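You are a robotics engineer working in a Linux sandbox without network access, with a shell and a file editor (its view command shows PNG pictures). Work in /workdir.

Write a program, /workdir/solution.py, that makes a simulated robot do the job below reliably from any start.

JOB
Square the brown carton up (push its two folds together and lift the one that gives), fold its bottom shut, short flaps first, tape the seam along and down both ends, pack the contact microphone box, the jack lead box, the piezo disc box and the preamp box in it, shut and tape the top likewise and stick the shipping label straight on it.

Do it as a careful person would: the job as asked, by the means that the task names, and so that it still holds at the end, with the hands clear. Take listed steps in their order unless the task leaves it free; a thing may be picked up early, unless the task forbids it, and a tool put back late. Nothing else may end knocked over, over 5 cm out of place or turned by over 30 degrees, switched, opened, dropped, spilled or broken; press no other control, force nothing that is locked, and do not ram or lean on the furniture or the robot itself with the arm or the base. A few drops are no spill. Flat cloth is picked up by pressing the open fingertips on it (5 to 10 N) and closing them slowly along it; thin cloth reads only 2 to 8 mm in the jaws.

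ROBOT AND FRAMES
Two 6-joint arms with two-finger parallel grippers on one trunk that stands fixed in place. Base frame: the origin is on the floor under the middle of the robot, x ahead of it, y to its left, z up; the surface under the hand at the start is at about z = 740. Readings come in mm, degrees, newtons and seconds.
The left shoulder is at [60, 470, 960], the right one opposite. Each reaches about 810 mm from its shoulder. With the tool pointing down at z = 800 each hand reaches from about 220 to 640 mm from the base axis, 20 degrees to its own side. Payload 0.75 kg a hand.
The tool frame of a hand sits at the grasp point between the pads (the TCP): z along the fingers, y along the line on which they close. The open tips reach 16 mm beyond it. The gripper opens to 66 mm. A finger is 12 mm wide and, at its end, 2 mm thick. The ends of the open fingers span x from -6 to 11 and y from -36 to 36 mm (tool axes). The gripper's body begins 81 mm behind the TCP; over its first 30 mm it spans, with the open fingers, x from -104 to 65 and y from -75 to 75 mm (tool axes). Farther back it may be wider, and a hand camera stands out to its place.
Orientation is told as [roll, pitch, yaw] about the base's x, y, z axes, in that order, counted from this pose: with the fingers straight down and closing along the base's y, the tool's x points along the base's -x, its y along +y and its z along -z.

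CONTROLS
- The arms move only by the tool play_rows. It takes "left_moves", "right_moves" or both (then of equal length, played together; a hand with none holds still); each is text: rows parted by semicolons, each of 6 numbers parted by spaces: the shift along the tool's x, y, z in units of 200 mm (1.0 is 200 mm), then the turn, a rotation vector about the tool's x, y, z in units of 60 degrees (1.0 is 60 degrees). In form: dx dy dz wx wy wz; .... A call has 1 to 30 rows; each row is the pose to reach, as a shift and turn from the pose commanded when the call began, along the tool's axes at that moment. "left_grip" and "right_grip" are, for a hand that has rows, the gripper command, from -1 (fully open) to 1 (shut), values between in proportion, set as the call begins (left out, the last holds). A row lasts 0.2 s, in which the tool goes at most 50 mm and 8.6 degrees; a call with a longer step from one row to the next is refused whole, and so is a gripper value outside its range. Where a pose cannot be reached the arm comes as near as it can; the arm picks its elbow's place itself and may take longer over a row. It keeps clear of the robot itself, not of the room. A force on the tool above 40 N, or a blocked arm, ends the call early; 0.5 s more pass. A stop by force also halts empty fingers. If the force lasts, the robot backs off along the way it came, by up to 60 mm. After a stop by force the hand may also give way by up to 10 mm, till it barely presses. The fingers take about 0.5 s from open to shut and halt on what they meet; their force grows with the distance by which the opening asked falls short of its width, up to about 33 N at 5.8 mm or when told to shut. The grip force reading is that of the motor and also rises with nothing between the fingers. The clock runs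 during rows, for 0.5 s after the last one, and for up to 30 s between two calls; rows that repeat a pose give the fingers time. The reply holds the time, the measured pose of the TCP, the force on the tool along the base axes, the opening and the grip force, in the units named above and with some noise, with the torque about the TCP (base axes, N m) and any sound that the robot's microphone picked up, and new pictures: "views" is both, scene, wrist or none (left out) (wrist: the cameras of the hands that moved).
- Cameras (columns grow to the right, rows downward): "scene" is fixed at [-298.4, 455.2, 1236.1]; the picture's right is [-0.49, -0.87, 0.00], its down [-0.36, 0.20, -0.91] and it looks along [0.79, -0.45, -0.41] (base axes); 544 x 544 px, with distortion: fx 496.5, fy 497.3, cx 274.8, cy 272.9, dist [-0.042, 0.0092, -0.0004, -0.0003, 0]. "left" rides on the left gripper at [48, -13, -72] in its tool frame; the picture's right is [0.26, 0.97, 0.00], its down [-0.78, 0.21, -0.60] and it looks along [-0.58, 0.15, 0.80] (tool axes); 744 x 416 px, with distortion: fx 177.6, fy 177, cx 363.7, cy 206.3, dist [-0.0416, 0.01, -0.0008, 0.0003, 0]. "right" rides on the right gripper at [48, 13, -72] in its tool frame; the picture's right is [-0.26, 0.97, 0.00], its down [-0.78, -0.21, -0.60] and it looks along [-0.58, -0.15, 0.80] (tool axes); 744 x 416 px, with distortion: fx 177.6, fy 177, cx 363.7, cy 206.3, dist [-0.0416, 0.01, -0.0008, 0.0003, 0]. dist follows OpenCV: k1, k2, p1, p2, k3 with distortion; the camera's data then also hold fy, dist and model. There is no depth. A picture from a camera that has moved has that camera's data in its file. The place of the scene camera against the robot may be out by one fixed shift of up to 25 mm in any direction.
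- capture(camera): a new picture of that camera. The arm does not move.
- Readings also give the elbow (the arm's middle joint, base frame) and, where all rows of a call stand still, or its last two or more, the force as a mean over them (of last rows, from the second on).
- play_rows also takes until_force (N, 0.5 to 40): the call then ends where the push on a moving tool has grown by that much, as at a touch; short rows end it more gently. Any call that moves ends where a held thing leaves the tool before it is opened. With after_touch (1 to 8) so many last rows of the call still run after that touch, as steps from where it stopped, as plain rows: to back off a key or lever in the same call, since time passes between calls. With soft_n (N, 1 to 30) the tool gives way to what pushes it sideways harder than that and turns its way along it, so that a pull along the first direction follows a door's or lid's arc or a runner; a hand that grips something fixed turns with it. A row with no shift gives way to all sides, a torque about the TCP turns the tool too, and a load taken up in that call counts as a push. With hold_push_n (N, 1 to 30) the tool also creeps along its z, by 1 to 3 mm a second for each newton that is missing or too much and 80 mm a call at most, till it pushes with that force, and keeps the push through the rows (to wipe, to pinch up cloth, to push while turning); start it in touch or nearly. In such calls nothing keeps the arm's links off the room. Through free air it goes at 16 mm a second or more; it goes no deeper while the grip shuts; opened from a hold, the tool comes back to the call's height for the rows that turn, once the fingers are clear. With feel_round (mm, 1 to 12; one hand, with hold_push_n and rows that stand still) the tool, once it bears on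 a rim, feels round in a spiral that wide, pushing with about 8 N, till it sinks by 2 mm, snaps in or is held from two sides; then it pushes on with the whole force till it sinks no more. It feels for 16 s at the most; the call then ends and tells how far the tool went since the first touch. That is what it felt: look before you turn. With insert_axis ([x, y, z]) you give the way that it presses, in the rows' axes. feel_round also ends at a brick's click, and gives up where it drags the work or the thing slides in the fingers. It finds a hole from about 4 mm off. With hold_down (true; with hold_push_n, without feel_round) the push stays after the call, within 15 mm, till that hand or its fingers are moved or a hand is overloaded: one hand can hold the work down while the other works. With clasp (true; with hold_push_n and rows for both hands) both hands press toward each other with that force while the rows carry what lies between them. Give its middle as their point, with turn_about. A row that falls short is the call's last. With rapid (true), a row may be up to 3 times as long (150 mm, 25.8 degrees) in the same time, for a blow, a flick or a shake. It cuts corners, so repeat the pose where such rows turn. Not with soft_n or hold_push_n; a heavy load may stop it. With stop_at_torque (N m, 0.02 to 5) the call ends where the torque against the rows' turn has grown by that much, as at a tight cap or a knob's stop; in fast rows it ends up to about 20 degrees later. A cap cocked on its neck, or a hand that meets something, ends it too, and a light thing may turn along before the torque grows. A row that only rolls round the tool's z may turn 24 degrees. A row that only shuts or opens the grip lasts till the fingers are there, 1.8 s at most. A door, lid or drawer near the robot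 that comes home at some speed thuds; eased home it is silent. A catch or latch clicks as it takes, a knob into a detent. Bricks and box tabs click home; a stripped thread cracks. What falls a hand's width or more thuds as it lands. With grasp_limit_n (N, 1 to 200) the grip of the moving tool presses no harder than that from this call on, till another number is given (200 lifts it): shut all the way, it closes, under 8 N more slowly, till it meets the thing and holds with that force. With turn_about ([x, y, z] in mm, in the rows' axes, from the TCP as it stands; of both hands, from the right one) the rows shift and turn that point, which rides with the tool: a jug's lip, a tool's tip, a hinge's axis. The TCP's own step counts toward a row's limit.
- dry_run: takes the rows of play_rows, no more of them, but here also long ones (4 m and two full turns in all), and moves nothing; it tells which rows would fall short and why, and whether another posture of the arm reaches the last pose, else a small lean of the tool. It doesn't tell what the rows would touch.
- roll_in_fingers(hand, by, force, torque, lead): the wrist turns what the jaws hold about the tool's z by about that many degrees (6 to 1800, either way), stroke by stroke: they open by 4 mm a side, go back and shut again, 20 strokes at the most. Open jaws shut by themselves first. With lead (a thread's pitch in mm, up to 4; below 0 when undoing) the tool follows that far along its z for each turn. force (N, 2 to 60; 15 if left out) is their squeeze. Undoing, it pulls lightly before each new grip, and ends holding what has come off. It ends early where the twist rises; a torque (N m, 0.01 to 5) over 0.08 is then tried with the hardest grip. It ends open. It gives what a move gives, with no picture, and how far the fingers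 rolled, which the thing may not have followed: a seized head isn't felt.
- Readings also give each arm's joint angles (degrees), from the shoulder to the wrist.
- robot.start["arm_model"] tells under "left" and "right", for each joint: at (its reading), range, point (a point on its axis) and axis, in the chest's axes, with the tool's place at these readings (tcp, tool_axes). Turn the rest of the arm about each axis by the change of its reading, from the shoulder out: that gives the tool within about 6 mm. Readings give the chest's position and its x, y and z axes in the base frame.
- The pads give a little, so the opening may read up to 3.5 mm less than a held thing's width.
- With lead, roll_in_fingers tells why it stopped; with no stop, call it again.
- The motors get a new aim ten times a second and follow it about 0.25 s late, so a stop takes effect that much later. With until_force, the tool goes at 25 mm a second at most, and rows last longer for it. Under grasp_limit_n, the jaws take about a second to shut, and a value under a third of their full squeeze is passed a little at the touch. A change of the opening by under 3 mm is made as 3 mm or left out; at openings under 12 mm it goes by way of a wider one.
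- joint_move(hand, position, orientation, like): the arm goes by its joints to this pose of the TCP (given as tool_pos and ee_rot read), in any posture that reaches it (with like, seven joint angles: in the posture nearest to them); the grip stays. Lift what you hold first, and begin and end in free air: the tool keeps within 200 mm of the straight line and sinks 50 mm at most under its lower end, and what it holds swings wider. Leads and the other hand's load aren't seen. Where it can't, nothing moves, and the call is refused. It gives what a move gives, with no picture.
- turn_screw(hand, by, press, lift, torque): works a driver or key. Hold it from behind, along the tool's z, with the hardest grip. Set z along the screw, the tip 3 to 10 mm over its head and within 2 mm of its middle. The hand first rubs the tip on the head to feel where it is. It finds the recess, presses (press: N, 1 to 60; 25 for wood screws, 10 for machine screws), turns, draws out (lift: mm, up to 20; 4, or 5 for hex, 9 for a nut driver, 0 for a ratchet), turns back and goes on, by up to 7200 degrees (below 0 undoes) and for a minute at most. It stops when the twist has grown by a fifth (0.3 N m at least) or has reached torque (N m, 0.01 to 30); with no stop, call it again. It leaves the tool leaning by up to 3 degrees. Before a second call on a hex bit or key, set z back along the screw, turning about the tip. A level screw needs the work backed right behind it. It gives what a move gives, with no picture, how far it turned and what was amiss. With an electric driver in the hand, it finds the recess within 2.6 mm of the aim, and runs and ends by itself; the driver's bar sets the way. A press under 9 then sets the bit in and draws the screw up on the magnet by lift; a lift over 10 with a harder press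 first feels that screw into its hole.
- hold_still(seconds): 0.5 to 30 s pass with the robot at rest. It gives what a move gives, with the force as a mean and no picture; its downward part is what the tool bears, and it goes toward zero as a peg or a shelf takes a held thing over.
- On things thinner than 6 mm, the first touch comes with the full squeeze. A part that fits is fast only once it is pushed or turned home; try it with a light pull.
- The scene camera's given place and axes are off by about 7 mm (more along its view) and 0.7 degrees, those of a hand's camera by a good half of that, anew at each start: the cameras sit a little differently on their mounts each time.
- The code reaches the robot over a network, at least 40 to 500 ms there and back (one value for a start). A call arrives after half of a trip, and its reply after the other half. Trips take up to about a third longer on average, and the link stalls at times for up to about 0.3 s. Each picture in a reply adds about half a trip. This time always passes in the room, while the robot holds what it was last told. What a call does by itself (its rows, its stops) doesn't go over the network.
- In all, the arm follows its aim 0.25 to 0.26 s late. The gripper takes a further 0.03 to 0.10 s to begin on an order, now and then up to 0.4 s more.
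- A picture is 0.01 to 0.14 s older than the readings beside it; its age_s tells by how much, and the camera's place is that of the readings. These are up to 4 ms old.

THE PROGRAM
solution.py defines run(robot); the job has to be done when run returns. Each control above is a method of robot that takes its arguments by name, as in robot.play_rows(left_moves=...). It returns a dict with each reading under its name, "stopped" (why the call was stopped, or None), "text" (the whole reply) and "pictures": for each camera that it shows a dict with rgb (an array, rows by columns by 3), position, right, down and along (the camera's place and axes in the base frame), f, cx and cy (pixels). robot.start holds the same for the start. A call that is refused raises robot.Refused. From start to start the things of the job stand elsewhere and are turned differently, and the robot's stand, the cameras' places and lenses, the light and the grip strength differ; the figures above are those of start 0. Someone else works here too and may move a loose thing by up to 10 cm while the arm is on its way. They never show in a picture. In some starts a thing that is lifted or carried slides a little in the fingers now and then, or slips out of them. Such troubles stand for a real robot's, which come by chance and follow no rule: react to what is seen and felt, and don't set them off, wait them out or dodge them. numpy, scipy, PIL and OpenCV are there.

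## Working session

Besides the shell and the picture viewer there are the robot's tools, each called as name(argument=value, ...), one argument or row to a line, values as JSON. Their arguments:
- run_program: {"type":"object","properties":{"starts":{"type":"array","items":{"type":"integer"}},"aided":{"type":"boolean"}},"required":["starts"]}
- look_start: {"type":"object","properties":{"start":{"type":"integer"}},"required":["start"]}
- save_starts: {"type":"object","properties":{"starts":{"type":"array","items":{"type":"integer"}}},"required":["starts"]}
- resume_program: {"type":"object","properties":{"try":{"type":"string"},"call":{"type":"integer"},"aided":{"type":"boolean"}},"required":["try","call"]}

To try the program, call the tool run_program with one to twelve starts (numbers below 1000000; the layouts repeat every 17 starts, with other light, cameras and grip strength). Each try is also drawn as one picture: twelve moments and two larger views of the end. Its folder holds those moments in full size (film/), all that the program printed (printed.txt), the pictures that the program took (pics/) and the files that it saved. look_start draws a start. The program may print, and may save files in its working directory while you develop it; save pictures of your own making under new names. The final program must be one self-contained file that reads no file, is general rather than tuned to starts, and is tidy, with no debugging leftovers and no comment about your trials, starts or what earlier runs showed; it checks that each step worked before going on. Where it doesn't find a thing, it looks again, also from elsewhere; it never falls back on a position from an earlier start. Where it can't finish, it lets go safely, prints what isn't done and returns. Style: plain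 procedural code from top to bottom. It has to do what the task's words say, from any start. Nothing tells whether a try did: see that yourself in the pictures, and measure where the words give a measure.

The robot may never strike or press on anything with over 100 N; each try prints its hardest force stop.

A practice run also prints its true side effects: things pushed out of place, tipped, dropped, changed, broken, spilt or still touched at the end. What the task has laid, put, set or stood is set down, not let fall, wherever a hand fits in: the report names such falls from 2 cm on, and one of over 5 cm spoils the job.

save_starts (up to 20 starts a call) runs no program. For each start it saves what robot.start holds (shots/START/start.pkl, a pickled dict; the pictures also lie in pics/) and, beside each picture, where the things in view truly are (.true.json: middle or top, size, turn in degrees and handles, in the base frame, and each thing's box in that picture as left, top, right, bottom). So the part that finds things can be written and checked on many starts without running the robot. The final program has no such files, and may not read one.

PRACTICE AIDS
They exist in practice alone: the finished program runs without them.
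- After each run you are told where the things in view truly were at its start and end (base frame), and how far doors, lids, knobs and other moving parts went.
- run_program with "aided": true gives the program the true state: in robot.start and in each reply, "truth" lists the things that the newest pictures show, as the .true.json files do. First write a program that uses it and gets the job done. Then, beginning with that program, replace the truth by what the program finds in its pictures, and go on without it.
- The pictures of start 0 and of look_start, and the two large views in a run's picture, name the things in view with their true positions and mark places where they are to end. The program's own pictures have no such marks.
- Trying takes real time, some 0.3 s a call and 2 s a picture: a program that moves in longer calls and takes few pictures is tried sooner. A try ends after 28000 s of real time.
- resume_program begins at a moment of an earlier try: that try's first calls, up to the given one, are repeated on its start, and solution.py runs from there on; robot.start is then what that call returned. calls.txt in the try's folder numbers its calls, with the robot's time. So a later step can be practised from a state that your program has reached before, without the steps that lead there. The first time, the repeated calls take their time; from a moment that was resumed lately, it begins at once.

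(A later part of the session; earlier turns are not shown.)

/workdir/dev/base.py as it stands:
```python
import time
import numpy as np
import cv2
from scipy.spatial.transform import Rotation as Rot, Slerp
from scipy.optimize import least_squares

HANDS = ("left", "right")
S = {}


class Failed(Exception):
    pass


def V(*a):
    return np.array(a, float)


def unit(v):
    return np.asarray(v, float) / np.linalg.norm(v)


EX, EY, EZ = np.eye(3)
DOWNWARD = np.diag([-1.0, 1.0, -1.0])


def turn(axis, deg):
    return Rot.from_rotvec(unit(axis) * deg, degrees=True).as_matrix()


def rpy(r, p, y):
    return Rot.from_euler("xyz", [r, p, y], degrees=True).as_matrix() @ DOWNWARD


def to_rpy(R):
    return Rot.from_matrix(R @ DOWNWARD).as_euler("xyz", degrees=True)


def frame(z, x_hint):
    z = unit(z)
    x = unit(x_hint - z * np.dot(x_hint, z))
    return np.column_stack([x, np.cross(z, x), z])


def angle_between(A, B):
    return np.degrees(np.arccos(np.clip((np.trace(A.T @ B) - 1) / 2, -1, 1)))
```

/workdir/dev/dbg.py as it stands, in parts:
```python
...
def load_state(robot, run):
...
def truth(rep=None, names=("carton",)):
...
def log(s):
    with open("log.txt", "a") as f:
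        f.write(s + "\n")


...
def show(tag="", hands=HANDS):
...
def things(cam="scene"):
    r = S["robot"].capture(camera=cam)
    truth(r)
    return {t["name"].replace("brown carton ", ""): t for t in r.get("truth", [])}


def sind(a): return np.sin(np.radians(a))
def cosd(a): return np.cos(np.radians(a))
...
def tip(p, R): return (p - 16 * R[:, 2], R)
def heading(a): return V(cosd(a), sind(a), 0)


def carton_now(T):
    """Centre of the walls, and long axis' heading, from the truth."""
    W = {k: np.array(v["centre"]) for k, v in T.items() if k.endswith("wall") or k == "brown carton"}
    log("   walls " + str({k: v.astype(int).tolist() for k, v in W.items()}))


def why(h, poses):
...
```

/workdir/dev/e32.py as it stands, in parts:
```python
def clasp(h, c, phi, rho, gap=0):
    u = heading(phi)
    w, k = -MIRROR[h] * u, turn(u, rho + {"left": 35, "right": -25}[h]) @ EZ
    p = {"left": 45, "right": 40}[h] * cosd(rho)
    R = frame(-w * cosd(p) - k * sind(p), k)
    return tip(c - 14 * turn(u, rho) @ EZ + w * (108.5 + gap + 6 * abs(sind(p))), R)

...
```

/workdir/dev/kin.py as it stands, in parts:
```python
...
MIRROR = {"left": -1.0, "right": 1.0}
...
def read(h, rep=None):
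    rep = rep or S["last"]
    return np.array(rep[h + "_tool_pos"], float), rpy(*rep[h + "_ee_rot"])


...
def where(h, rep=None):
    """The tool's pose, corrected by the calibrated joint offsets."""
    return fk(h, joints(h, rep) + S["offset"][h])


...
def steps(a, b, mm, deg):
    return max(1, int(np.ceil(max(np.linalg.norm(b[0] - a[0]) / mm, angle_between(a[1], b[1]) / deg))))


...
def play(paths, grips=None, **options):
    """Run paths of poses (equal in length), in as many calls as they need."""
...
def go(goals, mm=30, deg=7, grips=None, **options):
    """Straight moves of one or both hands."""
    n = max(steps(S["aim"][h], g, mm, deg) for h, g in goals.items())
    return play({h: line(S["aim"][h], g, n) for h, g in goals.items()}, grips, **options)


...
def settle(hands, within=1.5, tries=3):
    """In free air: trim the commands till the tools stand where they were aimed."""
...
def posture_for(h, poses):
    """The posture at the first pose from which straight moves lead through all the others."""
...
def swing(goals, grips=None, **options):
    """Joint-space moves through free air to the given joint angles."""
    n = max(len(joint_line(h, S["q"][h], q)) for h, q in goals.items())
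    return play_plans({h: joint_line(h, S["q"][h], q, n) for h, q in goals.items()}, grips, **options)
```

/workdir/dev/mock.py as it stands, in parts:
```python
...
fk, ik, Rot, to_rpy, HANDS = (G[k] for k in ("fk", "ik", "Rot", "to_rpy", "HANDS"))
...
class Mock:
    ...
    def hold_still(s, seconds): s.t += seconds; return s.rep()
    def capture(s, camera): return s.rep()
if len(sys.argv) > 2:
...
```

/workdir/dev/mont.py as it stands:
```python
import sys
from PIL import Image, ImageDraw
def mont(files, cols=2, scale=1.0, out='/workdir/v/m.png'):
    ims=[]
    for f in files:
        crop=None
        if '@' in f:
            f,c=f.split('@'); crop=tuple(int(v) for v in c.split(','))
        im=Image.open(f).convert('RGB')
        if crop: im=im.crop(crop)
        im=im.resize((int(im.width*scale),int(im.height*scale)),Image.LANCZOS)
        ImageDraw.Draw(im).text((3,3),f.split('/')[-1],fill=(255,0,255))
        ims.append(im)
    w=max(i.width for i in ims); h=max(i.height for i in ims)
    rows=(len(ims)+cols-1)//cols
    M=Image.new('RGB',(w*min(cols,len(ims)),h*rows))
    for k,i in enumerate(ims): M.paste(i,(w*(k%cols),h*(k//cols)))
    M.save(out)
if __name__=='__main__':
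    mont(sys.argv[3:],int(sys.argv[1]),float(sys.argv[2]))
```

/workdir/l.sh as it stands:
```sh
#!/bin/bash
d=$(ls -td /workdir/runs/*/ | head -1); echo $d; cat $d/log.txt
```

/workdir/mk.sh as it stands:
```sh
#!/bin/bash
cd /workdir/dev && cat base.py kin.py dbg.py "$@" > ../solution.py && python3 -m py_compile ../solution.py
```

```bash
cd /workdir && sed -i 's/c - 14 \* turn/c - {"left": 6, "right": 14}[h] * turn/; /why(h, path/d' dev/e32.py; ./mk.sh e32.py && python3 dev/mock.py 045 323.7 2>&1 | tail -4
```

```text
call 5 left row 0 near the body 8.0
call 5 left row 1 near the body 8.0
call 5 left row 2 near the body 10.0
mock ok: 19 calls, t=365
```

resume_program(
  try="045_start2",
  call=183,
  aided=true,
)

```text
start 2: the program ran to its end; ended at 369 s after 20 calls; force stops 4, the hardest at 46 N; side effects: pk carton left is still touched; pk carton left bottom is still touched; pk carton front bottom is still touched; picture: runs/047_start2/film.png
truly, at the start (base frame, mm): contact microphone box middle [626.0, 345.0, 767.0], turned 122.0 degrees; brown carton inside top [432.0, 85.0, 818.0], turned -90.0 degrees; jack lead box middle [378.0, 418.0, 765.0], turned 158.0 degrees; piezo disc box middle [503.0, 290.0, 763.0], turned -22.0 degrees; preamp box middle [370.0, 242.0, 762.0], turned 78.0 degrees; shipping label middle [504.0, -426.0, 815.0], turned -98.0 degrees; brown carton back bottom flap middle [388.0, -65.0, 751.0], turned to 0.0 degrees (shut 90.0, open 0.0); brown carton front bottom flap middle [388.0, 85.0, 742.0], turned to 0.0 degrees (shut 90.0, open 0.0); brown carton left bottom flap middle [392.0, 115.0, 748.0], turned to 0.0 degrees (shut 90.0, open 0.0); order board middle [503.0, 354.0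, 744.0], turned -93.0 degrees; brown carton back wall middle [475.0, -65.0, 751.0], turned to 178.0 degrees (shut 90.0, open 0.0); brown carton left wall middle [475.0, 115.0, 748.0], turned to 2.0 degrees (shut 90.0, open 0.0); brown carton left top flap middle [557.0, 115.0, 748.0], turned to 0.0 degrees (shut 90.0, open 0.0); brown carton back top flap middle [561.0, -65.0, 751.0], turned to 0.0 degrees (shut 90.0, open 0.0); brown carton front top flap middle [561.0, 85.0, 742.0], turned to 0.0 degrees (shut 90.0, open 0.0); red tape gun middle [498.0, -258.0, 769.0], turned 6.0 degrees
truly, at the end (base frame, mm): brown carton middle [262.0, -32.0, 864.0], turned -122.0 degrees; contact microphone box middle [626.0, 345.0, 767.0], turned 122.0 degrees; brown carton inside top [327.0, -72.0, 905.0], turned -122.0 degrees; jack lead box middle [378.0, 418.0, 765.0], turned 158.0 degrees; piezo disc box middle [503.0, 290.0, 763.0], turned -22.0 degrees; preamp box middle [365.0, 241.0, 762.0], turned 78.0 degrees; shipping label middle [504.0, -426.0, 815.0], turned -98.0 degrees; brown carton left wall middle [384.0, 20.0, 863.0], turned to 91.3 degrees (shut 90.0, open 0.0); brown carton left bottom flap middle [369.0, -6.0, 884.0], turned to 127.7 degrees (shut 90.0, open 0.0); brown carton back wall middle [394.0, -110.0, 863.0], turned to 88.7 degrees (shut 90.0, open 0.0); brown carton back top flap middle [388.0, -106.0, 777.0], turned to 10.4 degrees (shut 90.0, open 0.0); brown carton left top flap middle [384.0, 20.0, 781.0], turned to 0.3 degrees (shut 90.0, open 0.0); brown carton front bottom flap middle [294.0, -52.0, 912.0], turned to 90.2 degrees (shut 90.0, open 0.0); red tape gun middle [510.0, -259.0, 769.0], turned 7.0 degrees; brown carton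 back bottom flap middle [362.0, -90.0, 911.0], turned to 90.3 degrees (shut 90.0, open 0.0); brown carton front top flap middle [258.0, -30.0, 778.0], turned to -5.4 degrees (shut 90.0, open 0.0)
truly, parts that move: brown carton back bottom flap turns from 90 (shut) to 0 (open) degrees: 0 at the start, 0 to 90.3 on the way, 90.3 at the end; brown carton front bottom flap turns from 90 (shut) to 0 (open) degrees: 0 at the start, 0 to 90.3 on the way, 90.2 at the end; brown carton left bottom flap turns from 90 (shut) to 0 (open) degrees: 0 at the start, 0 to 129.5 on the way, 127.7 at the end; brown carton back wall turns from 90 (shut) to 0 (open) degrees: 178 at the start, 88.7 to 178 on the way, 88.7 at the end; brown carton left wall turns from 90 (shut) to 0 (open) degrees: 2 at the start, 2 to 91.3 on the way, 91.3 at the end; brown carton left top flap turns from 90 (shut) to 0 (open) degrees: 0 at the start, -1.2 to 0.3 on the way, 0.3 at the end; brown carton back top flap turns from 90 (shut) to 0 (open) degrees: 0 at the start, -0.5 to 15.6 on the way, 10.4 at the end; brown carton front top flap turns from 90 (shut) to 0 (open) degrees: 0 at the start, -11.4 to 0 on the way, -5.4 at the end
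state /workdir/runs/045_start2/state_00323.7.pkl time 324.0
```

```bash
cd /workdir && ./l.sh | cut -c1-200; D=$(ls -td runs/*/ | head -1); python3 dev/mont.py 4 0.8 $(ls $D/pics/*scene.png | sed -n '3,14p' | sed 's/$/@50,100,500,480/')
```

```text
/workdir/runs/047_start2/
{'left': array([ 55.90606039,   3.06412958, 129.60433278, -58.32162962,
       -12.37800631, -85.14030682]), 'right': array([  20.11254846,   47.64206609,   56.25475803, -127.15994813,
        -90.88930821, -139.18763465])}
swung t=334.9  | l [284,74,936] off [-1,1,-2] F [-2,0,2] w 65.9 | r [494,-142,929] off [0,-1,0] F [-11,-4,0] w 65.9
near t=336.7  | l [285,72,867] off [0,-1,-1] F [2,-1,3] w 65.9 | r [495,-110,860] off [0,2,1] F [-12,-5,2] w 65.9
   truth: Kb=90 Kw=89 brown carton [341, -79, 864] yaw -39.0 tilt 90 fb=90 lb=90 lt=-1 lw=91 rb=92 rt=1 rw=91
clasp t=339.7  | l [297,60,867] off [0,-3,0] F [-15,14,2] w 65.9 | r [483,-104,851] off [-1,-2,-8] F [23,-3,-4] w 65.9
   truth: Kb=90 Kw=89 brown carton [342, -78, 865] yaw -41.0 tilt 90 fb=90 lb=90 lt=-1 lw=91 rb=92 rt=1 rw=91
[400. -15. 880. 120.   0.] t=341.6  | l [346,93,886] off [3,-2,3] F [-11,13,2] w 65.9 | r [459,-129,872] off [1,-4,-4] F [16,-8,-4] w 65.9
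   truth: Kb=90 Kw=89 brown carton [359, -40, 864] yaw -61.0 tilt 90 fb=90 lb=90 lt=-1 lw=91 rb=92 rt=1 rw=91
[410. -10. 920.  95.   0.] t=343.9  | l [414,114,925] off [8,0,2] F [-5,11,0] w 65.9 | r [396,-117,913] off [-21,17,-2] F [4,-5,-5] w 65.9
   truth: Kb=90 Kw=89 brown carton [320, 30, 867] yaw -111.0 tilt 89 fb=90 lb=90 lt=-1 lw=91 rb=91 rt=1 rw=91
[410. -10. 920.  95.  30.] t=346.2  | l [410,114,920] off [5,-1,1] F [0,9,4] w 65.9 | r [397,-121,917] off [-17,14,1] F [-9,-12,1] w 65.9
   truth: Kb=90 Kw=89 brown carton [304, 21, 867] yaw -108.0 tilt 90 fb=90 lb=90 lt=-1 lw=91 rb=91 rt=1 rw=91
[410. -10. 920.  95.  60.] t=348.7  | l [385,96,913] off [-14,-19,-4] F [7,-3,-6] w 65.9 | r [392,-114,922] off [-20,22,4] F [-1,0,3] w 65.9
   truth: Kb=90 Kw=89 brown carton [278, -8, 864] yaw -105.0 tilt 90 fb=90 lb=90 lt=-1 lw=91 rb=91 rt=1 rw=91
[410. -10. 920.  95.  90.] t=351.4  | l [376,95,920] off [-17,-19,0] F [6,-3,-7] w 65.9 | r [386,-114,921] off [-20,22,1] F [6,2,-5] w 65.9
   truth: Kb=90 Kt=-0 Kw=89 brown carton [264, -6, 862] yaw -108.0 tilt 88 fb=90 lb=90 lt=-1 lw=91 rb=91 rw=91
[410. -10. 920.  95. 120.] t=354.1  | l [374,94,933] off [-17,-21,5] F [0,1,-6] w 65.9 | r [382,-114,928] off [-22,23,1] F [6,2,-7] w 65.9
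   truth: Kb=90 Kt=-0 Kw=89 brown carton [254, 7, 863] yaw -117.0 tilt 89 fb=90 lb=90 lt=-1 lw=91 rb=91 rw=91
[410. -10. 920.  95. 150.] t=356.6  | l [380,94,940] off [-17,-20,5] F [-6,4,1] w 65.9 | r [384,-111,944] off [-22,25,6] F [1,0,-6] w 65.9
   truth: Kb=90 Kt=-0 Kw=89 brown carton [249, 14, 863] yaw -122.0 tilt 89 fb=90 lb=90 lt=-1 lw=91 rb=91 rw=91
[410. -10. 920.  95. 180.] t=358.8  | l [391,92,940] off [-14,-22,5] F [-7,4,-1] w 65.9 | r [391,-109,949] off [-26,25,6] F [-6,-3,0] w 65.9
   truth: Kb=90 Kt=-0 Kw=89 brown carton [252, 14, 864] yaw -122.0 tilt 90 fb=90 lb=90 lt=-1 lw=91 rb=91 rw=91
[405. -20. 830. 120. 180.] t=361.6  | l [386,84,893] off [38,-6,48] F [8,6,30] w 66.2 | r [425,-95,857] off [-38,35,3] F [-7,-3,2] w 65.9
   truth: Kb=90 Kt=16 Kw=89 brown carton [269, -3, 862] yaw -123.0 tilt 90 fb=90 lb=127 lt=-1 lw=91 rb=91 rw=91
   !! stops so far: 1, the hardest at 44 N / stopped in row 5 (left hand): the force on the tool passed its limit at 44 N (the readings are from after the stop); the commanded pose is now the measured
[400. -26. 800. 135. 180.] t=363.4 stopped in row 5 (left hand): the force on the tool passed its limit a | l [374,62,889] off [0,0,0] F [-3,0,4] w 65.9 | r [439,-84,821] off [0,0,0] F [11,5,-5] w 65.
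   truth: Kb=90 Kt=15 Kw=89 brown carton [265, -32, 864] yaw -122.0 tilt 90 fb=90 ft=-11 lb=129 lt=0 lw=91 rb=91
   !! stops so far: 2, the hardest at 44 N / stopped in row 4 (left hand): the force on the tool passed its limit at 40 N (the readings are from after the stop); the commanded pose is now the measured
[400. -26. 786. 135. 180.] t=364.9 stopped in row 4 (left hand): the force on the tool passed its limit a | l [375,58,889] off [0,0,0] F [0,0,3] w 65.9 | r [459,-96,821] off [0,0,0] F [10,4,-5] w 65.9
   truth: Kb=90 Kt=15 Kw=89 brown carton [267, -35, 863] yaw -122.0 tilt 91 fb=90 ft=-10 lb=130 lt=0 lw=91
   !! stops so far: 3, the hardest at 46 N / stopped in row 4 (left hand): the force on the tool passed its limit at 46 N (the readings are from after the stop); the commanded pose is now the measured
   !! stops so far: 4, the hardest at 46 N / stopped in row 11 (left hand): the force on the tool passed its limit at 44 N (the readings are from after the stop); the commanded pose is now the measure
free t=368.9 stopped in row 11 (left hand): the force on the tool passed its limit  | l [368,62,888] off [0,0,0] F [-1,0,1] w 65.9 | r [489,-121,817] off [0,0,0] F [1,0,0] w 65.9
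   truth: Kb=90 Kt=10 Kw=89 brown carton [262, -32, 864] yaw -122.0 tilt 90 fb=90 ft=-5 lb=128 lt=0 lw=91
   truth: Kb=90 Kt=10 Kw=89 brown carton [262, -32, 864] yaw -122.0 tilt 90 fb=90 ft=-5 lb=128 lt=0 lw=91
   walls {'brown carton': [262, -32, 864], 'left wall': [384, 20, 863], 'back wall': [394, -110, 863]}
```

View /workdir/v/m.png

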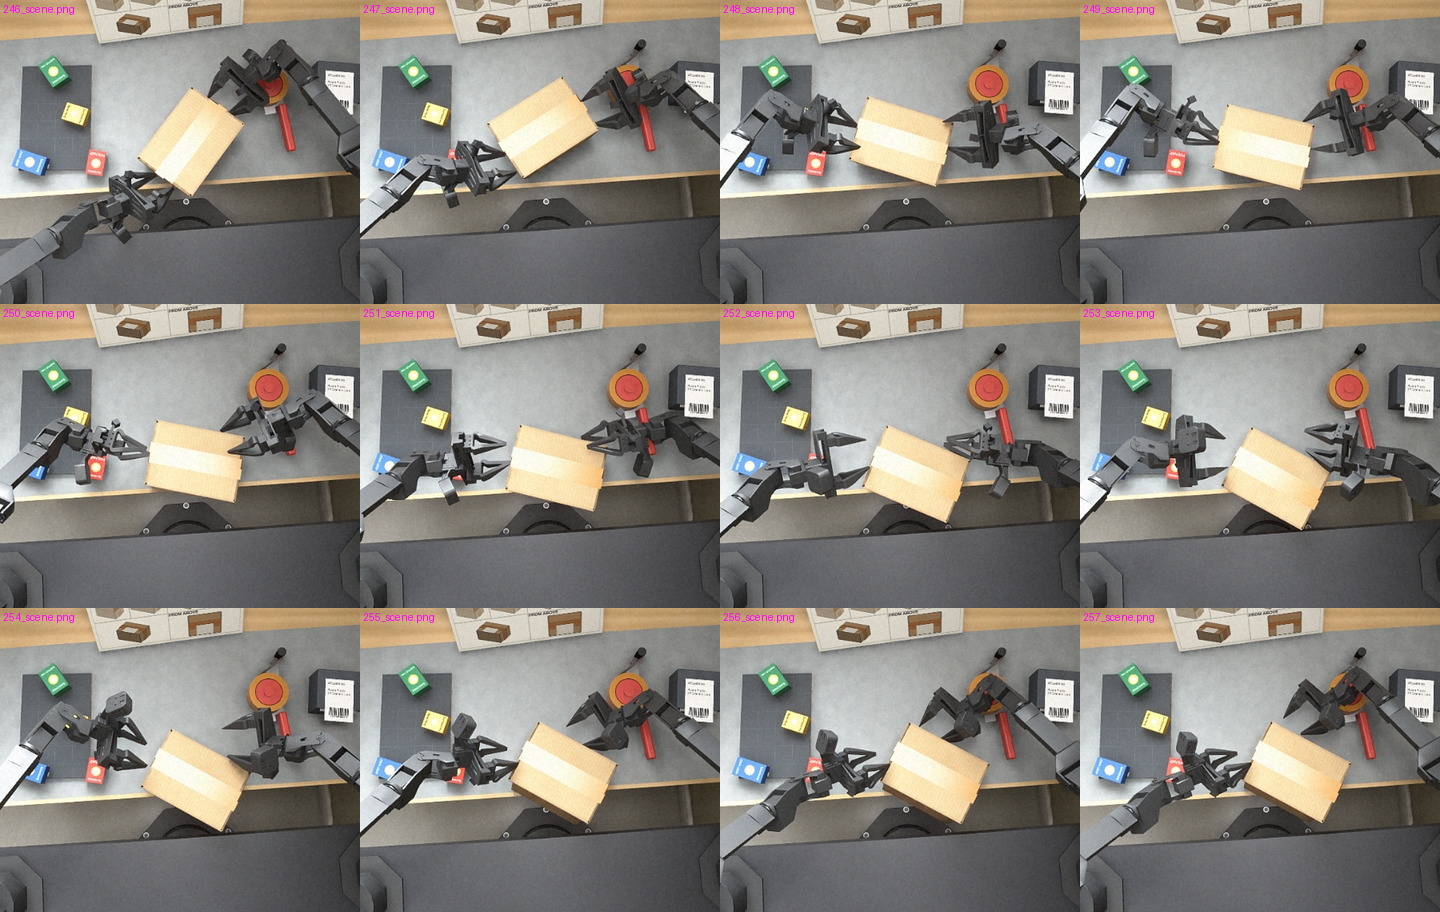

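```bash
cd /workdir
cat > dev/e33.py <<'EOF'
SKEW = np.degrees(np.arctan2(78.5, 108.5))
def cradle(h, c, delta, rho, gap=0, side=1, slope=30, level=-12):
    """side=1: long axis at delta + SKEW before the roll."""
    d = heading(delta)
    T = turn(d, rho)
    s = -MIRROR[h]
    w, k = s * T @ heading(delta + side * (SKEW - 45)), T @ EZ
    p = slope * cosd(rho)
    R = frame(-w * cosd(p) - k * sind(p), k)
    return tip(c + level * k + s * 133.9 * d + w * (gap - 33 + 6 * abs(sind(p))), R)

def run(robot):
    load_state(robot, "045_start2")
    for h in HANDS:
        S["point"][h] = V(0, 0, 16); S["trim"][h] = np.zeros(6)
    keys = np.array([(389, -20, 864, 105, 0), (395, -15, 890, 100, 0), (410, -10, 935, 95, 0)] + [(410, -10, 935, 95, r) for r in range(30, 181, 30)] + [(410, -10, 830, 105, 180), (410, -10, 800, 110, 180), (410, -10, 786, 110, 180)], float)
    at = lambda h, k, gap=0: cradle(h, k[:3], k[3], k[4], gap)
    def high(h): p, R = at(h, keys[0], 45); return p + V(0, 0, 70), R
    path = lambda h: [high(h), at(h, keys[0], 45)] + [at(h, k) for k in keys]
    go({h: (S["aim"][h][0] + V(-20, -40 * MIRROR[h], 60), S["aim"][h][1]) for h in HANDS}, grips={h: 66 for h in HANDS})
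    [why(h, path(h)) for h in HANDS]
    qs = {h: posture_for(h, path(h)) for h in HANDS}
    swing(qs); show("swung")
    go({h: at(h, keys[0], 45) for h in HANDS}, mm=15); show("near")
    push = lambda phi, f: {h: MIRROR[h] * f * heading(phi) for h in HANDS}
    go({h: at(h, keys[0]) for h in HANDS}, mm=6)
    play({h: [at(h, keys[0])] * 5 for h in HANDS}, push=push(105, 10), views="both"); show("clasp"); truth()
    for a, b in zip(keys, keys[1:]):
        n = max(steps(at(h, a), at(h, b), 12, 4) for h in HANDS)
        play({h: [at(h, a + (b - a) * t) for t in np.arange(1, n + 1) / n] for h in HANDS}, push=push(b[3], 10), views="scene"); show(str(b)); truth()
        if S["last"]["stopped"] or np.linalg.norm(where("left")[0] - where("right")[0]) < np.linalg.norm(S["aim"]["left"][0] - S["aim"]["right"][0]) - 22: return
    play({h: [at(h, keys[-1])] * 3 for h in HANDS}, push=push(135, 0))
    go({h: at(h, keys[-1], 45) for h in HANDS}, mm=8, views="both"); show("free"); truth()
    carton_now(things())
EOF
./mk.sh e33.py && python3 dev/mock.py 045 323.7 2>&1 | tail -12
```

```text
state /workdir/runs/045_start2/state_00323.7.pkl time 323.7
left False min [ 24.  10. 101.  78.  33.  35.] max [ 44.  36. 131. 156.  84. 245.] step 7.0
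left True min [  24.   10.  101. -102.  -84. -145.] max [ 44.  36. 131. -24. -33.  65.] step 7.0
right False min [17. 18. 75. 62. 49. 48.] max [ 26.  53. 117. 101.  77. 246.] step 5.0
right True min [  17.   18.   75. -118.  -77. -132.] max [ 26.  53. 117. -79. -49.  66.] step 5.0
mock ok: 7 calls, t=340
```

```bash
cd /workdir && sed -i '/why(h, path/d' dev/e33.py; ./mk.sh e33.py
```

```text
(no output)
```

resume_program(
  try="045_start2",
  call=183,
  aided=true,
)

```text
start 2: the program ran to its end; ended at 365 s after 20 calls; force stops 0; side effects: none; picture: runs/048_start2/film.png
truly, at the start (base frame, mm): contact microphone box middle [626.0, 345.0, 767.0], turned 122.0 degrees; brown carton inside top [432.0, 85.0, 818.0], turned -90.0 degrees; jack lead box middle [378.0, 418.0, 765.0], turned 158.0 degrees; piezo disc box middle [503.0, 290.0, 763.0], turned -22.0 degrees; preamp box middle [370.0, 242.0, 762.0], turned 78.0 degrees; shipping label middle [504.0, -426.0, 815.0], turned -98.0 degrees; brown carton back bottom flap middle [388.0, -65.0, 751.0], turned to 0.0 degrees (shut 90.0, open 0.0); brown carton front bottom flap middle [388.0, 85.0, 742.0], turned to 0.0 degrees (shut 90.0, open 0.0); brown carton left bottom flap middle [392.0, 115.0, 748.0], turned to 0.0 degrees (shut 90.0, open 0.0); order board middle [503.0, 354.0, 744.0], turned -93.0 degrees; brown carton back wall middle [475.0, -65.0, 751.0], turned to 178.0 degrees (shut 90.0, open 0.0); brown carton left wall middle [475.0, 115.0, 748.0], turned to 2.0 degrees (shut 90.0, open 0.0); brown carton left top flap middle [557.0, 115.0, 748.0], turned to 0.0 degrees (shut 90.0, open 0.0); brown carton back top flap middle [561.0, -65.0, 751.0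], turned to 0.0 degrees (shut 90.0, open 0.0); brown carton front top flap middle [561.0, 85.0, 742.0], turned to 0.0 degrees (shut 90.0, open 0.0); red tape gun middle [498.0, -258.0, 769.0], turned 6.0 degrees
truly, at the end (base frame, mm): brown carton middle [489.0, -30.0, 790.0], turned -105.0 degrees; contact microphone box middle [626.0, 345.0, 767.0], turned 122.0 degrees; brown carton inside top [415.0, -10.0, 748.0], turned -105.0 degrees; jack lead box middle [378.0, 418.0, 765.0], turned 158.0 degrees; piezo disc box middle [503.0, 290.0, 763.0], turned -22.0 degrees; preamp box middle [365.0, 241.0, 762.0], turned 78.0 degrees; shipping label middle [504.0, -426.0, 815.0], turned -98.0 degrees; brown carton right wall middle [387.0, -111.0, 790.0], turned to 91.0 degrees (shut 90.0, open 0.0); brown carton left wall middle [443.0, 95.0, 790.0], turned to 91.0 degrees (shut 90.0, open 0.0); brown carton right top flap middle [388.0, -111.0, 872.0], turned to 0.9 degrees (shut 90.0, open 0.0); red tape gun middle [510.0, -259.0, 769.0], turned 7.0 degrees; brown carton left top flap middle [444.0, 96.0, 872.0], turned to -1.2 degrees (shut 90.0, open 0.0); brown carton right bottom flap middle [398.0, -75.0, 746.0], turned to 90.0 degrees (shut 90.0, open 0.0); brown carton back wall middle [342.0, 13.0, 790.0], turned to 89.0 degrees (shut 90.0, open 0.0); brown carton left bottom flap middle [433.0, 58.0, 746.0], turned to 90.0 degrees (shut 90.0, open 0.0); brown carton front top flap middle [489.0, -29.0, 876.0], turned to 0.8 degrees (shut 90.0, open 0.0)
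truly, parts that move: brown carton back bottom flap turns from 90 (shut) to 0 (open) degrees: 0 at the start, 0 to 90.3 on the way, 90.3 at the end; brown carton front bottom flap turns from 90 (shut) to 0 (open) degrees: 0 at the start, 0 to 90.3 on the way, 90.3 at the end; brown carton left bottom flap turns from 90 (shut) to 0 (open) degrees: 0 at the start, 0 to 90.4 on the way, 90 at the end; brown carton back wall turns from 90 (shut) to 0 (open) degrees: 178 at the start, 88.8 to 178 on the way, 89 at the end; brown carton left wall turns from 90 (shut) to 0 (open) degrees: 2 at the start, 2 to 91.2 on the way, 91 at the end; brown carton left top flap turns from 90 (shut) to 0 (open) degrees: 0 at the start, -1.2 to 0 on the way, -1.2 at the end; brown carton back top flap turns from 90 (shut) to 0 (open) degrees: 0 at the start, 0 to 0.4 on the way, 0.3 at the end; brown carton front top flap turns from 90 (shut) to 0 (open) degrees: 0 at the start, 0 to 0.8 on the way, 0.8 at the end
state /workdir/runs/045_start2/state_00323.7.pkl time 324.0
```

```bash
cd /workdir && ./l.sh | cut -c1-200; D=$(ls -td runs/*/ | head -1); python3 dev/mont.py 4 0.8 $(ls $D/pics/*scene.png | sed -n '2,13p' | sed 's/$/@50,100,500,480/')
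```

```text
/workdir/runs/048_start2/
swung t=333.5  | l [351,137,929] off [0,-1,-1] F [-1,-1,3] w 65.9 | r [424,-177,928] off [-3,1,-2] F [8,3,-4] w 65.9
near t=335.1  | l [351,137,859] off [0,-1,-1] F [2,-1,3] w 65.9 | r [426,-177,862] off [-1,1,2] F [1,0,3] w 65.9
clasp t=338.9  | l [360,93,860] off [4,-1,0] F [-10,16,3] w 65.9 | r [426,-134,861] off [4,-1,1] F [2,-12,2] w 65.9
   truth: Kb=90 Kw=89 brown carton [350, -81, 864] yaw -37.0 tilt 90 fb=90 lb=90 lt=-1 lw=91 rb=92 rt=1 rw=91
[395. -15. 890. 100.   0.] t=340.3  | l [373,98,885] off [1,-3,-1] F [-3,9,-6] w 65.9 | r [420,-134,884] off [2,-3,-2] F [10,-8,-6] w 65.9
   truth: Kb=90 Kw=89 brown carton [348, -75, 888] yaw -41.0 tilt 90 fb=90 lb=90 lt=-1 lw=91 rb=92 rt=1 rw=91
[410. -10. 935.  95.   0.] t=341.9  | l [395,105,928] off [-2,-2,-3] F [-1,9,-6] w 65.9 | r [423,-130,928] off [0,-3,-3] F [8,-8,-5] w 65.9
   truth: Kb=90 Kw=89 brown carton [355, -65, 932] yaw -46.0 tilt 91 fb=90 lb=90 lt=-1 lw=91 rb=92 rt=1 rw=91
[410. -10. 935.  95.  30.] t=344.3  | l [395,106,932] off [0,-1,0] F [-8,14,2] w 65.9 | r [422,-130,931] off [2,-2,1] F [-7,-13,1] w 65.9
   truth: Kb=90 Kw=89 brown carton [365, -63, 966] yaw -50.0 tilt 114 fb=90 lb=90 lt=-1 lw=91 rb=92 rt=1 rw=91
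[410. -10. 935.  95.  60.] t=346.8  | l [392,105,933] off [0,-1,0] F [0,9,3] w 65.9 | r [414,-130,927] off [0,-2,-1] F [3,-9,0] w 65.9
   truth: Kb=90 Kw=89 brown carton [385, -60, 987] yaw -63.0 tilt 133 fb=90 lb=90 lt=-1 lw=91 rb=91 rt=1 rw=91
[410. -10. 935.  95.  90.] t=349.2  | l [389,103,936] off [1,-2,-2] F [4,7,-6] w 65.9 | r [407,-128,927] off [-1,-1,-6] F [9,-8,-7] w 65.9
   truth: Kb=90 Kw=89 brown carton [414, -57, 992] yaw -84.0 tilt 141 fb=90 ft=1 lb=90 lt=-1 lw=91 rb=90 rt=1 rw=91
[410. -10. 935.  95. 120.] t=351.7  | l [389,105,946] off [2,-2,0] F [5,6,-6] w 65.9 | r [401,-127,938] off [-4,2,-3] F [8,-7,-7] w 65.9
   truth: Kb=90 Kw=89 brown carton [443, -53, 986] yaw -106.0 tilt 132 fb=90 ft=1 lb=90 lt=-1 lw=91 rb=90 rt=1 rw=91
[410. -10. 935.  95. 150.] t=354.2  | l [393,106,956] off [1,-2,3] F [0,9,-5] w 65.9 | r [402,-125,947] off [-6,3,-3] F [-3,-9,-6] w 65.9
   truth: Kt=0 Kw=89 brown carton [463, -50, 965] yaw -119.0 tilt 112 ft=1 lb=90 lt=-1 lw=91 rb=90 rt=1 rw=91
[410. -10. 935.  95. 180.] t=356.4  | l [405,108,956] off [3,1,1] F [-5,12,0] w 65.9 | r [410,-124,956] off [-8,4,1] F [-9,-12,0] w 65.9
   truth: Kt=0 Kw=89 brown carton [471, -48, 938] yaw -123.0 tilt 90 ft=1 lb=90 lt=-1 lw=91 rb=90 rt=1 rw=91
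[410. -10. 830. 105. 180.] t=359.0  | l [389,104,854] off [7,0,4] F [-1,10,4] w 65.9 | r [432,-122,851] off [-6,2,1] F [-7,-13,1] w 65.9
   truth: Kt=0 Kw=89 brown carton [481, -38, 834] yaw -113.0 tilt 89 ft=1 lb=90 lt=-1 lw=91 rb=90 rt=1 rw=91
[410. -10. 800. 110. 180.] t=360.3  | l [381,102,826] off [9,0,6] F [0,9,3] w 65.9 | r [443,-120,820] off [-5,2,0] F [-8,-13,2] w 65.9
   truth: Kt=0 Kw=89 brown carton [485, -32, 805] yaw -108.0 tilt 89 ft=1 lb=90 lt=-1 lw=91 rb=90 rt=1 rw=91
[410. -10. 786. 110. 180.] t=361.4  | l [382,103,811] off [10,1,5] F [-6,14,5] w 65.9 | r [445,-119,808] off [-3,2,2] F [0,-12,3] w 65.9
   truth: Kt=0 Kw=89 brown carton [487, -31, 792] yaw -108.0 tilt 90 ft=1 lb=90 lt=-1 lw=91 rb=90 rt=1 rw=91
free t=364.6  | l [349,139,804] off [-1,-2,-2] F [4,-3,-7] w 65.9 | r [470,-160,807] off [0,1,1] F [-9,-2,3] w 65.9
   truth: Kw=89 brown carton [489, -30, 790] yaw -105.0 tilt 90 ft=1 lb=90 lt=-1 lw=91 rb=90 rt=1 rw=91
   truth: Kw=89 brown carton [489, -30, 790] yaw -105.0 tilt 90 ft=1 lb=90 lt=-1 lw=91 rb=90 rt=1 rw=91
   walls {'brown carton': [489, -30, 790], 'right wall': [387, -111, 790], 'left wall': [443, 95, 790], 'back wall': [342, 13, 790]}
```

View /workdir/v/m.png

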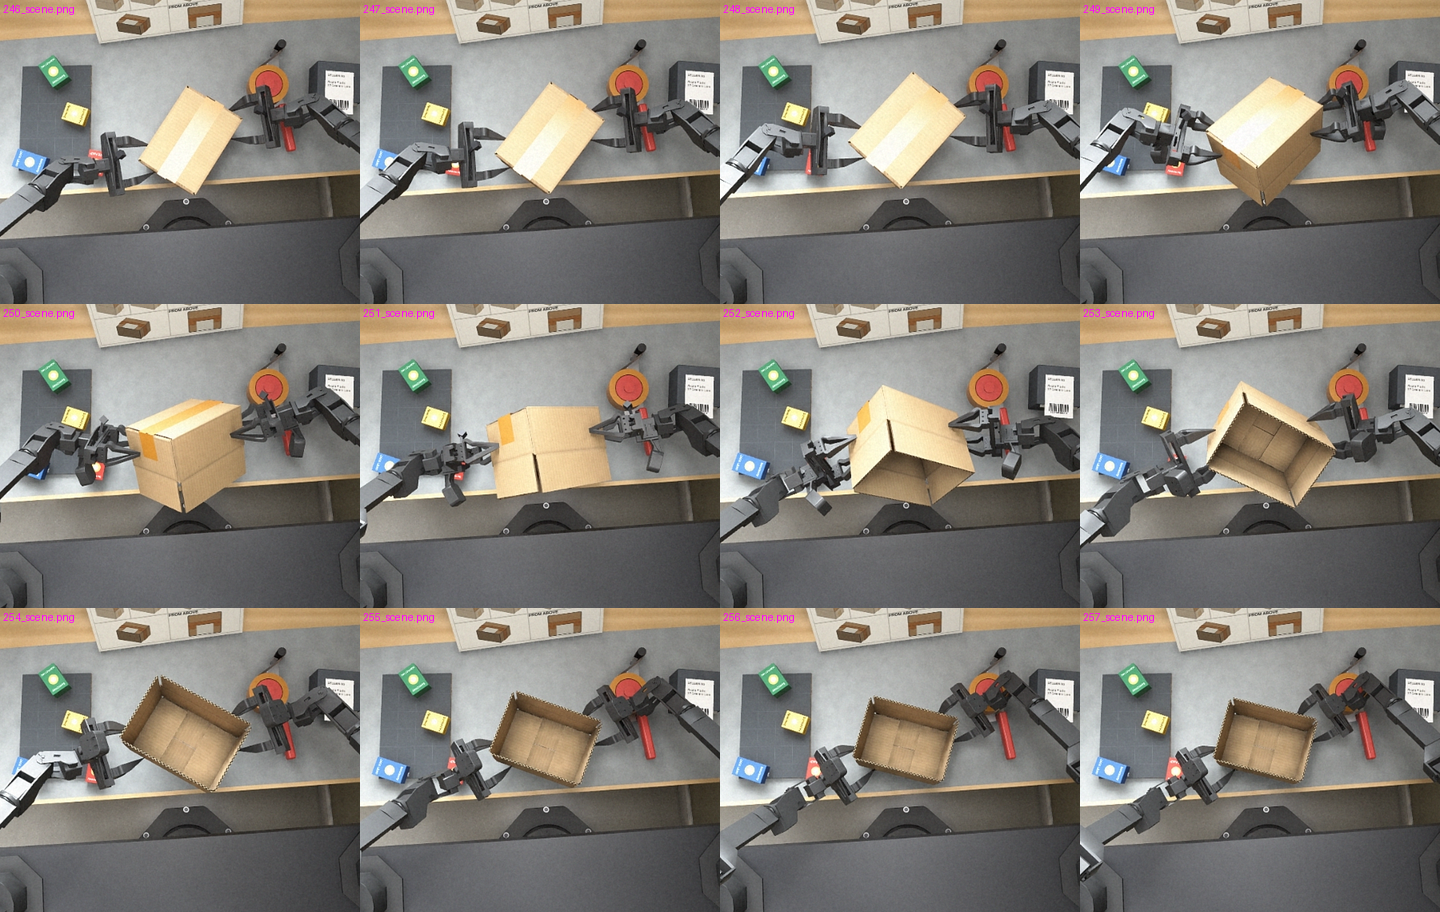

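```bash
cd /workdir
cat > dev/e34.py <<'EOF'
def spread(h, c, phi, a, r, out, along=0, width=0, lift=0, lean=20):
    """Inner pad on the inner face of a long flap that stands at angle a; the hand leans outward by `out`."""
    s = -MIRROR[h]
    u, w = s * heading(phi), s * heading(phi - 90)
    f, n = EZ * cosd(a) - w * sind(a), w * cosd(a) + EZ * sind(a)
    up, side = EZ * cosd(out) + w * sind(out), w * cosd(out) - EZ * sind(out)
    R = frame(-(up * cosd(lean) + u * sind(lean)), u)
    return tip(V(*c[:2], 838 + lift) + 76.75 * w + along * u + r * f - (2 * n if width else 0) + side * width / 2, R)

def run(robot):
    load_state(robot, "048_start2")
    keys = np.array([(410, -10, 830, 105, 180), (395, -20, 800, 128, 180), (395, -20, 783, 128, 180)], float)
    at = lambda h, k, gap=0: cradle(h, k[:3], k[3], k[4], gap)
    push = lambda phi, f: {h: MIRROR[h] * f * heading(phi) for h in HANDS}
    for a, b in zip(keys, keys[1:]):
        n = max(steps(at(h, a), at(h, b), 12, 4) for h in HANDS)
        play({h: [at(h, a + (b - a) * t) for t in np.arange(1, n + 1) / n] for h in HANDS}, push=push(b[3], 10)); show(str(b))
    play({h: [at(h, keys[-1] + V(0, 0, 6, 0, 0))] * 3 for h in HANDS}, push=push(135, 0))
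    go({h: at(h, keys[-1] + V(0, 0, 20, 0, 0), 42) for h in HANDS}, mm=8, views="both"); show("free"); truth()
    c, phi = upright(things()) if "truth" in robot.start and robot.start["truth"] else (V(395, -20, 0), 92)
    for h in HANDS: S["point"][h] = V(0, 0, 16)
    go({h: (S["aim"][h][0] + V(0, -MIRROR[h] * 20, 150), S["aim"][h][1]) for h in HANDS}, grips={h: 40 for h in HANDS})
    c1 = V(400, -20, 0)
    path = lambda h: [spread(h, c, phi, 0, 100, 0, 25), spread(h, c, phi, 0, 50, 0, 25), spread(h, c1, 135, 0, 50, 0, 25), spread(h, c1, 135, -35, 50, 35, 25), spread(h, c1, 135, -100, 52, 10, 0, 50)]
    swing({h: posture_for(h, path(h)) for h in HANDS}); settle(HANDS); show("above")
    go({h: path(h)[1] for h in HANDS}, mm=10)
    play({h: [path(h)[1]] * 3 for h in HANDS}, {h: 0 for h in HANDS}, views="scene"); show("pinch"); truth()
    ts = np.linspace(0, 1, 15)[1:]
    play({h: [spread(h, c + (c1 - c) * t, phi + (135 - phi) * t, 0, 50, 0, 25, 0, 6 * min(1, 5 * t, 4.5 - 5 * t)) for t in ts] for h in HANDS}, views="scene"); show("yaw"); truth()
    play({h: [spread(h, c1, 135, -35 * t, 50, 35 * t, 25, 0, -2) for t in ts[1::2]] for h in HANDS}, views="scene"); show("35"); truth()
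    play({h: [spread(h, c1, 135, -35, 50, 35, 25, 30 * t, -2) for t in (0.3, 0.6, 1)] for h in HANDS}, {h: 30 for h in HANDS}, views="scene"); show("open"); truth()
    keys = np.array([(-35, 50, 35, 25, 0, 0), (-60, 54, 35, 10, 2, 4), (-85, 56, 25, 0, 0, 5), (-105, 56, 15, 0, -1, 5)], float)
    for a, b in zip(keys, keys[1:]):
        play({h: [spread(h, c1, 135, *(a + (b - a) * t)[:4], 30) for t in ts[1::2]] for h in HANDS}, push={h: -MIRROR[h] * b[4] * heading(45) - b[5] * EZ for h in HANDS}, views="scene"); show(str(b)); truth()
    go({h: spread(h, c1, 135, -60, 56, 15, 0, 30) for h in HANDS}, mm=10, push={h: np.zeros(3) for h in HANDS})
    go({h: spread(h, c1, 135, -25, 100, 15, 0, 30) for h in HANDS}, mm=15, views="both"); show("off"); truth()
    upright(things())
EOF
python3 - <<'EOF'
s=open('/workdir/dev/e33.py').read()
open('/workdir/dev/e33a.py','w').write(s[:s.index("def run")])
EOF
cat >> dev/dbg.py <<'EOF'


def upright(T):
    """Centre and heading (60..240) of a squared carton, from the truth."""
    t = T["brown carton"]
    phi = (t["yaw"] - 60) % 180 + 60
    c = V(*T["inside"]["top"][:2], 0) if "inside" in T and "top" in T["inside"] else None
    if c is None:
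        p, v = V(*t["centre"][:2], 0), heading(phi - 90)
        others = np.mean([x["centre"][:2] + [0] for k, x in T.items() if k.endswith(("wall", "flap"))], axis=0)
        c = p + 76.75 * v * np.sign((others - p) @ v)
    log("   carton %s %.1f" % (c.round(1), phi))
    return c, phi
EOF
grep -n "359.0\|358.9\|359.1" runs/048_start2/calls.txt; ./mk.sh e33a.py e34.py; sed -i 's/^    def capture(s, camera): return s.rep()/&/' dev/mock.py; python3 dev/mock.py 048 359 2>&1 | tail
```

```text
198:198 359.0 s play_rows
Traceback (most recent call last):
  File "/workdir/dev/mock.py", line 71, in <module>
    G["run"](robot)
    ~~~~~~~~^^^^^^^
  File "/workdir/solution.py", line 438, in run
    play({h: [at(h, a + (b - a) * t) for t in np.arange(1, n + 1) / n] for h in HANDS}, push=push(b[3], 10)); show(str(b))
    ~~~~^^^^^^^^^^^^^^^^^^^^^^^^^^^^^^^^^^^^^^^^^^^^^^^^^^^^^^^^^^^^^^^^^^^^^^^^^^^^^^^^^^^^^^^^^^^^^^^^^^^^
  File "/workdir/solution.py", line 204, in play
    raise Failed("the %s arm cannot reach %s" % (h, np.round(paths[h][-1][0])))
<run_path>.Failed: the right arm cannot reach [ 466. -115.  803.]
```

```bash
cd /workdir && cat > dev/e33a.py <<'EOF'
SKEW = np.degrees(np.arctan2(78.5, 108.5))
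def cradle(h, c, delta, rho, gap=0, slope=30, level=-12):
    d = heading(delta)
    T = turn(d, rho)
    s = -MIRROR[h]
    w, k = s * d, T @ EZ
    p = slope * cosd(rho)
    R = frame(-w * cosd(p) - k * sind(p), k)
    return tip(c + level * k + w * (133.9 + gap + 6 * abs(sind(p))) - 33 * s * T @ heading(delta + 2 * (SKEW - 45)), R)

EOF
python3 - <<'EOF'
s=open('/workdir/dev/e34.py').read()
a=s.index('    load_state'); b=s.index('    play({h: [at(h, keys[-1] + V(0, 0, 6')
s=s[:a]+'''    load_state(robot, "045_start2")
    for h in HANDS:
        S["point"][h] = V(0, 0, 16); S["trim"][h] = np.zeros(6)
    keys = np.array([(389, -20, 864, 105, 0), (400, -15, 935, 100, 0), (400, -15, 935, 100, 180), (395, -20, 805, 128, 180), (395, -20, 783, 128, 180)], float)
    at = lambda h, k, gap=0: cradle(h, k[:3], k[3], k[4], gap)
    def high(h): p, R = at(h, keys[0], 45); return p + V(0, 0, 70), R
    path = lambda h: [high(h), at(h, keys[0], 45)] + [at(h, a + (b - a) * t) for a, b in zip(keys, keys[1:]) for t in np.linspace(0, 1, 7)]
    go({h: (S["aim"][h][0] + V(-20, -40 * MIRROR[h], 60), S["aim"][h][1]) for h in HANDS}, grips={h: 66 for h in HANDS})
    swing({h: posture_for(h, path(h)) for h in HANDS}); show("swung")
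    go({h: at(h, keys[0], 45) for h in HANDS}, mm=15); show("near")
    push = lambda phi, f: {h: MIRROR[h] * f * heading(phi) for h in HANDS}
    go({h: at(h, keys[0]) for h in HANDS}, mm=6)
    play({h: [at(h, keys[0])] * 5 for h in HANDS}, push=push(105, 10)); show("clasp")
    for a, b in zip(keys, keys[1:]):
        n = max(int(abs(b[4] - a[4]) / 6), *(steps(at(h, a), at(h, b), 12, 4) for h in HANDS))
        play({h: [at(h, a + (b - a) * t) for t in np.arange(1, n + 1) / n] for h in HANDS}, push=push(b[3], 10), views="scene"); show(str(b)); truth()
'''+s[b:]
open('/workdir/dev/e34.py','w').write(s)
EOF
./mk.sh e33a.py e34.py; python3 dev/mock.py 045 323.7 2>&1 | tail
```

```text
    G["run"](robot)
    ~~~~~~~~^^^^^^^
  File "/workdir/solution.py", line 451, in run
    go({h: (S["aim"][h][0] + V(0, -MIRROR[h] * 20, 150), S["aim"][h][1]) for h in HANDS}, grips={h: 40 for h in HANDS})
    ~~^^^^^^^^^^^^^^^^^^^^^^^^^^^^^^^^^^^^^^^^^^^^^^^^^^^^^^^^^^^^^^^^^^^^^^^^^^^^^^^^^^^^^^^^^^^^^^^^^^^^^^^^^^^^^^^^^
  File "/workdir/solution.py", line 222, in go
    return play({h: line(S["aim"][h], g, n) for h, g in goals.items()}, grips, **options)
  File "/workdir/solution.py", line 204, in play
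    raise Failed("the %s arm cannot reach %s" % (h, np.round(paths[h][-1][0])))
<run_path>.Failed: the right arm cannot reach [ 486. -174.  973.]
```

```bash
cd /workdir && python3 - <<'EOF'
s=open('/workdir/dev/e34.py').read()
s=s.replace('''go({h: (S["aim"][h][0] + V(0, -MIRROR[h] * 20, 150), S["aim"][h][1]) for h in HANDS}, grips''','''go({h: (S["aim"][h][0] + V(-15, -MIRROR[h] * 30, 150), frame(V(0, MIRROR[h] * 0.8, -1), -MIRROR[h] * EY)) for h in HANDS}, grips''')
open('/workdir/dev/e34.py','w').write(s)
EOF
./mk.sh e33a.py e34.py; python3 dev/mock.py 045 323.7 2>&1 | tail
```

```text
  File "/workdir/dev/mock.py", line 71, in <module>
    G["run"](robot)
    ~~~~~~~~^^^^^^^
  File "/workdir/solution.py", line 466, in run
    upright(things())
    ~~~~~~~^^^^^^^^^^
  File "/workdir/solution.py", line 402, in upright
    t = T["brown carton"]
        ~^^^^^^^^^^^^^^^^
KeyError: 'brown carton'
```

resume_program(
  try="045_start2",
  call=183,
  aided=true,
)

```text
start 2: the program ran to its end; ended at 392 s after 32 calls; force stops 0; side effects: none; picture: runs/049_start2/film.png
truly, at the start (base frame, mm): contact microphone box middle [626.0, 345.0, 767.0], turned 122.0 degrees; brown carton inside top [432.0, 85.0, 818.0], turned -90.0 degrees; jack lead box middle [378.0, 418.0, 765.0], turned 158.0 degrees; piezo disc box middle [503.0, 290.0, 763.0], turned -22.0 degrees; preamp box middle [370.0, 242.0, 762.0], turned 78.0 degrees; shipping label middle [504.0, -426.0, 815.0], turned -98.0 degrees; brown carton back bottom flap middle [388.0, -65.0, 751.0], turned to 0.0 degrees (shut 90.0, open 0.0); brown carton front bottom flap middle [388.0, 85.0, 742.0], turned to 0.0 degrees (shut 90.0, open 0.0); brown carton left bottom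 flap middle [392.0, 115.0, 748.0], turned to 0.0 degrees (shut 90.0, open 0.0); order board middle [503.0, 354.0, 744.0], turned -93.0 degrees; brown carton back wall middle [475.0, -65.0, 751.0], turned to 178.0 degrees (shut 90.0, open 0.0); brown carton left wall middle [475.0, 115.0, 748.0], turned to 2.0 degrees (shut 90.0, open 0.0); brown carton left top flap middle [557.0, 115.0, 748.0], turned to 0.0 degrees (shut 90.0, open 0.0); brown carton back top flap middle [561.0, -65.0, 751.0], turned to 0.0 degrees (shut 90.0, open 0.0); brown carton front top flap middle [561.0, 85.0, 742.0], turned to 0.0 degrees (shut 90.0, open 0.0); red tape gun middle [498.0, -258.0, 769.0], turned 6.0 degrees
truly, at the end (base frame, mm): brown carton middle [467.0, 29.0, 790.0], turned -54.0 degrees; contact microphone box middle [626.0, 345.0, 767.0], turned 122.0 degrees; brown carton inside top [405.0, -17.0, 748.0], turned -54.0 degrees; jack lead box middle [378.0, 418.0, 765.0], turned 158.0 degrees; piezo disc box middle [503.0, 290.0, 763.0], turned -22.0 degrees; preamp box middle [365.0, 241.0, 762.0], turned 78.0 degrees; shipping label middle [504.0, -426.0, 815.0], turned -98.0 degrees; brown carton back top flap middle [317.0, -78.0, 861.0], turned to -52.4 degrees (shut 90.0, open 0.0); brown carton front top flap middle [490.0, 46.0, 863.0], turned to -49.2 degrees (shut 90.0, open 0.0); brown carton back wall middle [342.0, -60.0, 790.0], turned to 88.9 degrees (shut 90.0, open 0.0); brown carton left top flap middle [341.0, 71.0, 872.0], turned to -1.2 degrees (shut 90.0, open 0.0); brown carton right top flap middle [467.0, -101.0, 872.0], turned to 0.9 degrees (shut 90.0, open 0.0); brown carton left wall middle [341.0, 70.0, 790.0], turned to 91.1 degrees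 (shut 90.0, open 0.0); brown carton right wall middle [468.0, -102.0, 790.0], turned to 91.1 degrees (shut 90.0, open 0.0); brown carton back bottom flap middle [372.0, -37.0, 742.0], turned to 90.2 degrees (shut 90.0, open 0.0); brown carton front bottom flap middle [436.0, 6.0, 742.0], turned to 90.2 degrees (shut 90.0, open 0.0)
truly, parts that move: brown carton back bottom flap turns from 90 (shut) to 0 (open) degrees: 0 at the start, 0 to 90.3 on the way, 90.2 at the end; brown carton front bottom flap turns from 90 (shut) to 0 (open) degrees: 0 at the start, 0 to 90.3 on the way, 90.2 at the end; brown carton left bottom flap turns from 90 (shut) to 0 (open) degrees: 0 at the start, 0 to 90.4 on the way, 90 at the end; brown carton back wall turns from 90 (shut) to 0 (open) degrees: 178 at the start, 88.8 to 178 on the way, 88.9 at the end; brown carton left wall turns from 90 (shut) to 0 (open) degrees: 2 at the start, 2 to 91.2 on the way, 91.1 at the end; brown carton left top flap turns from 90 (shut) to 0 (open) degrees: 0 at the start, -1.2 to 0 on the way, -1.2 at the end; brown carton back top flap turns from 90 (shut) to 0 (open) degrees: 0 at the start, -103.4 to 1.7 on the way, -52.4 at the end; brown carton front top flap turns from 90 (shut) to 0 (open) degrees: 0 at the start, -97.7 to 1.1 on the way, -49.2 at the end
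state /workdir/runs/045_start2/state_00323.7.pkl time 324.0
```

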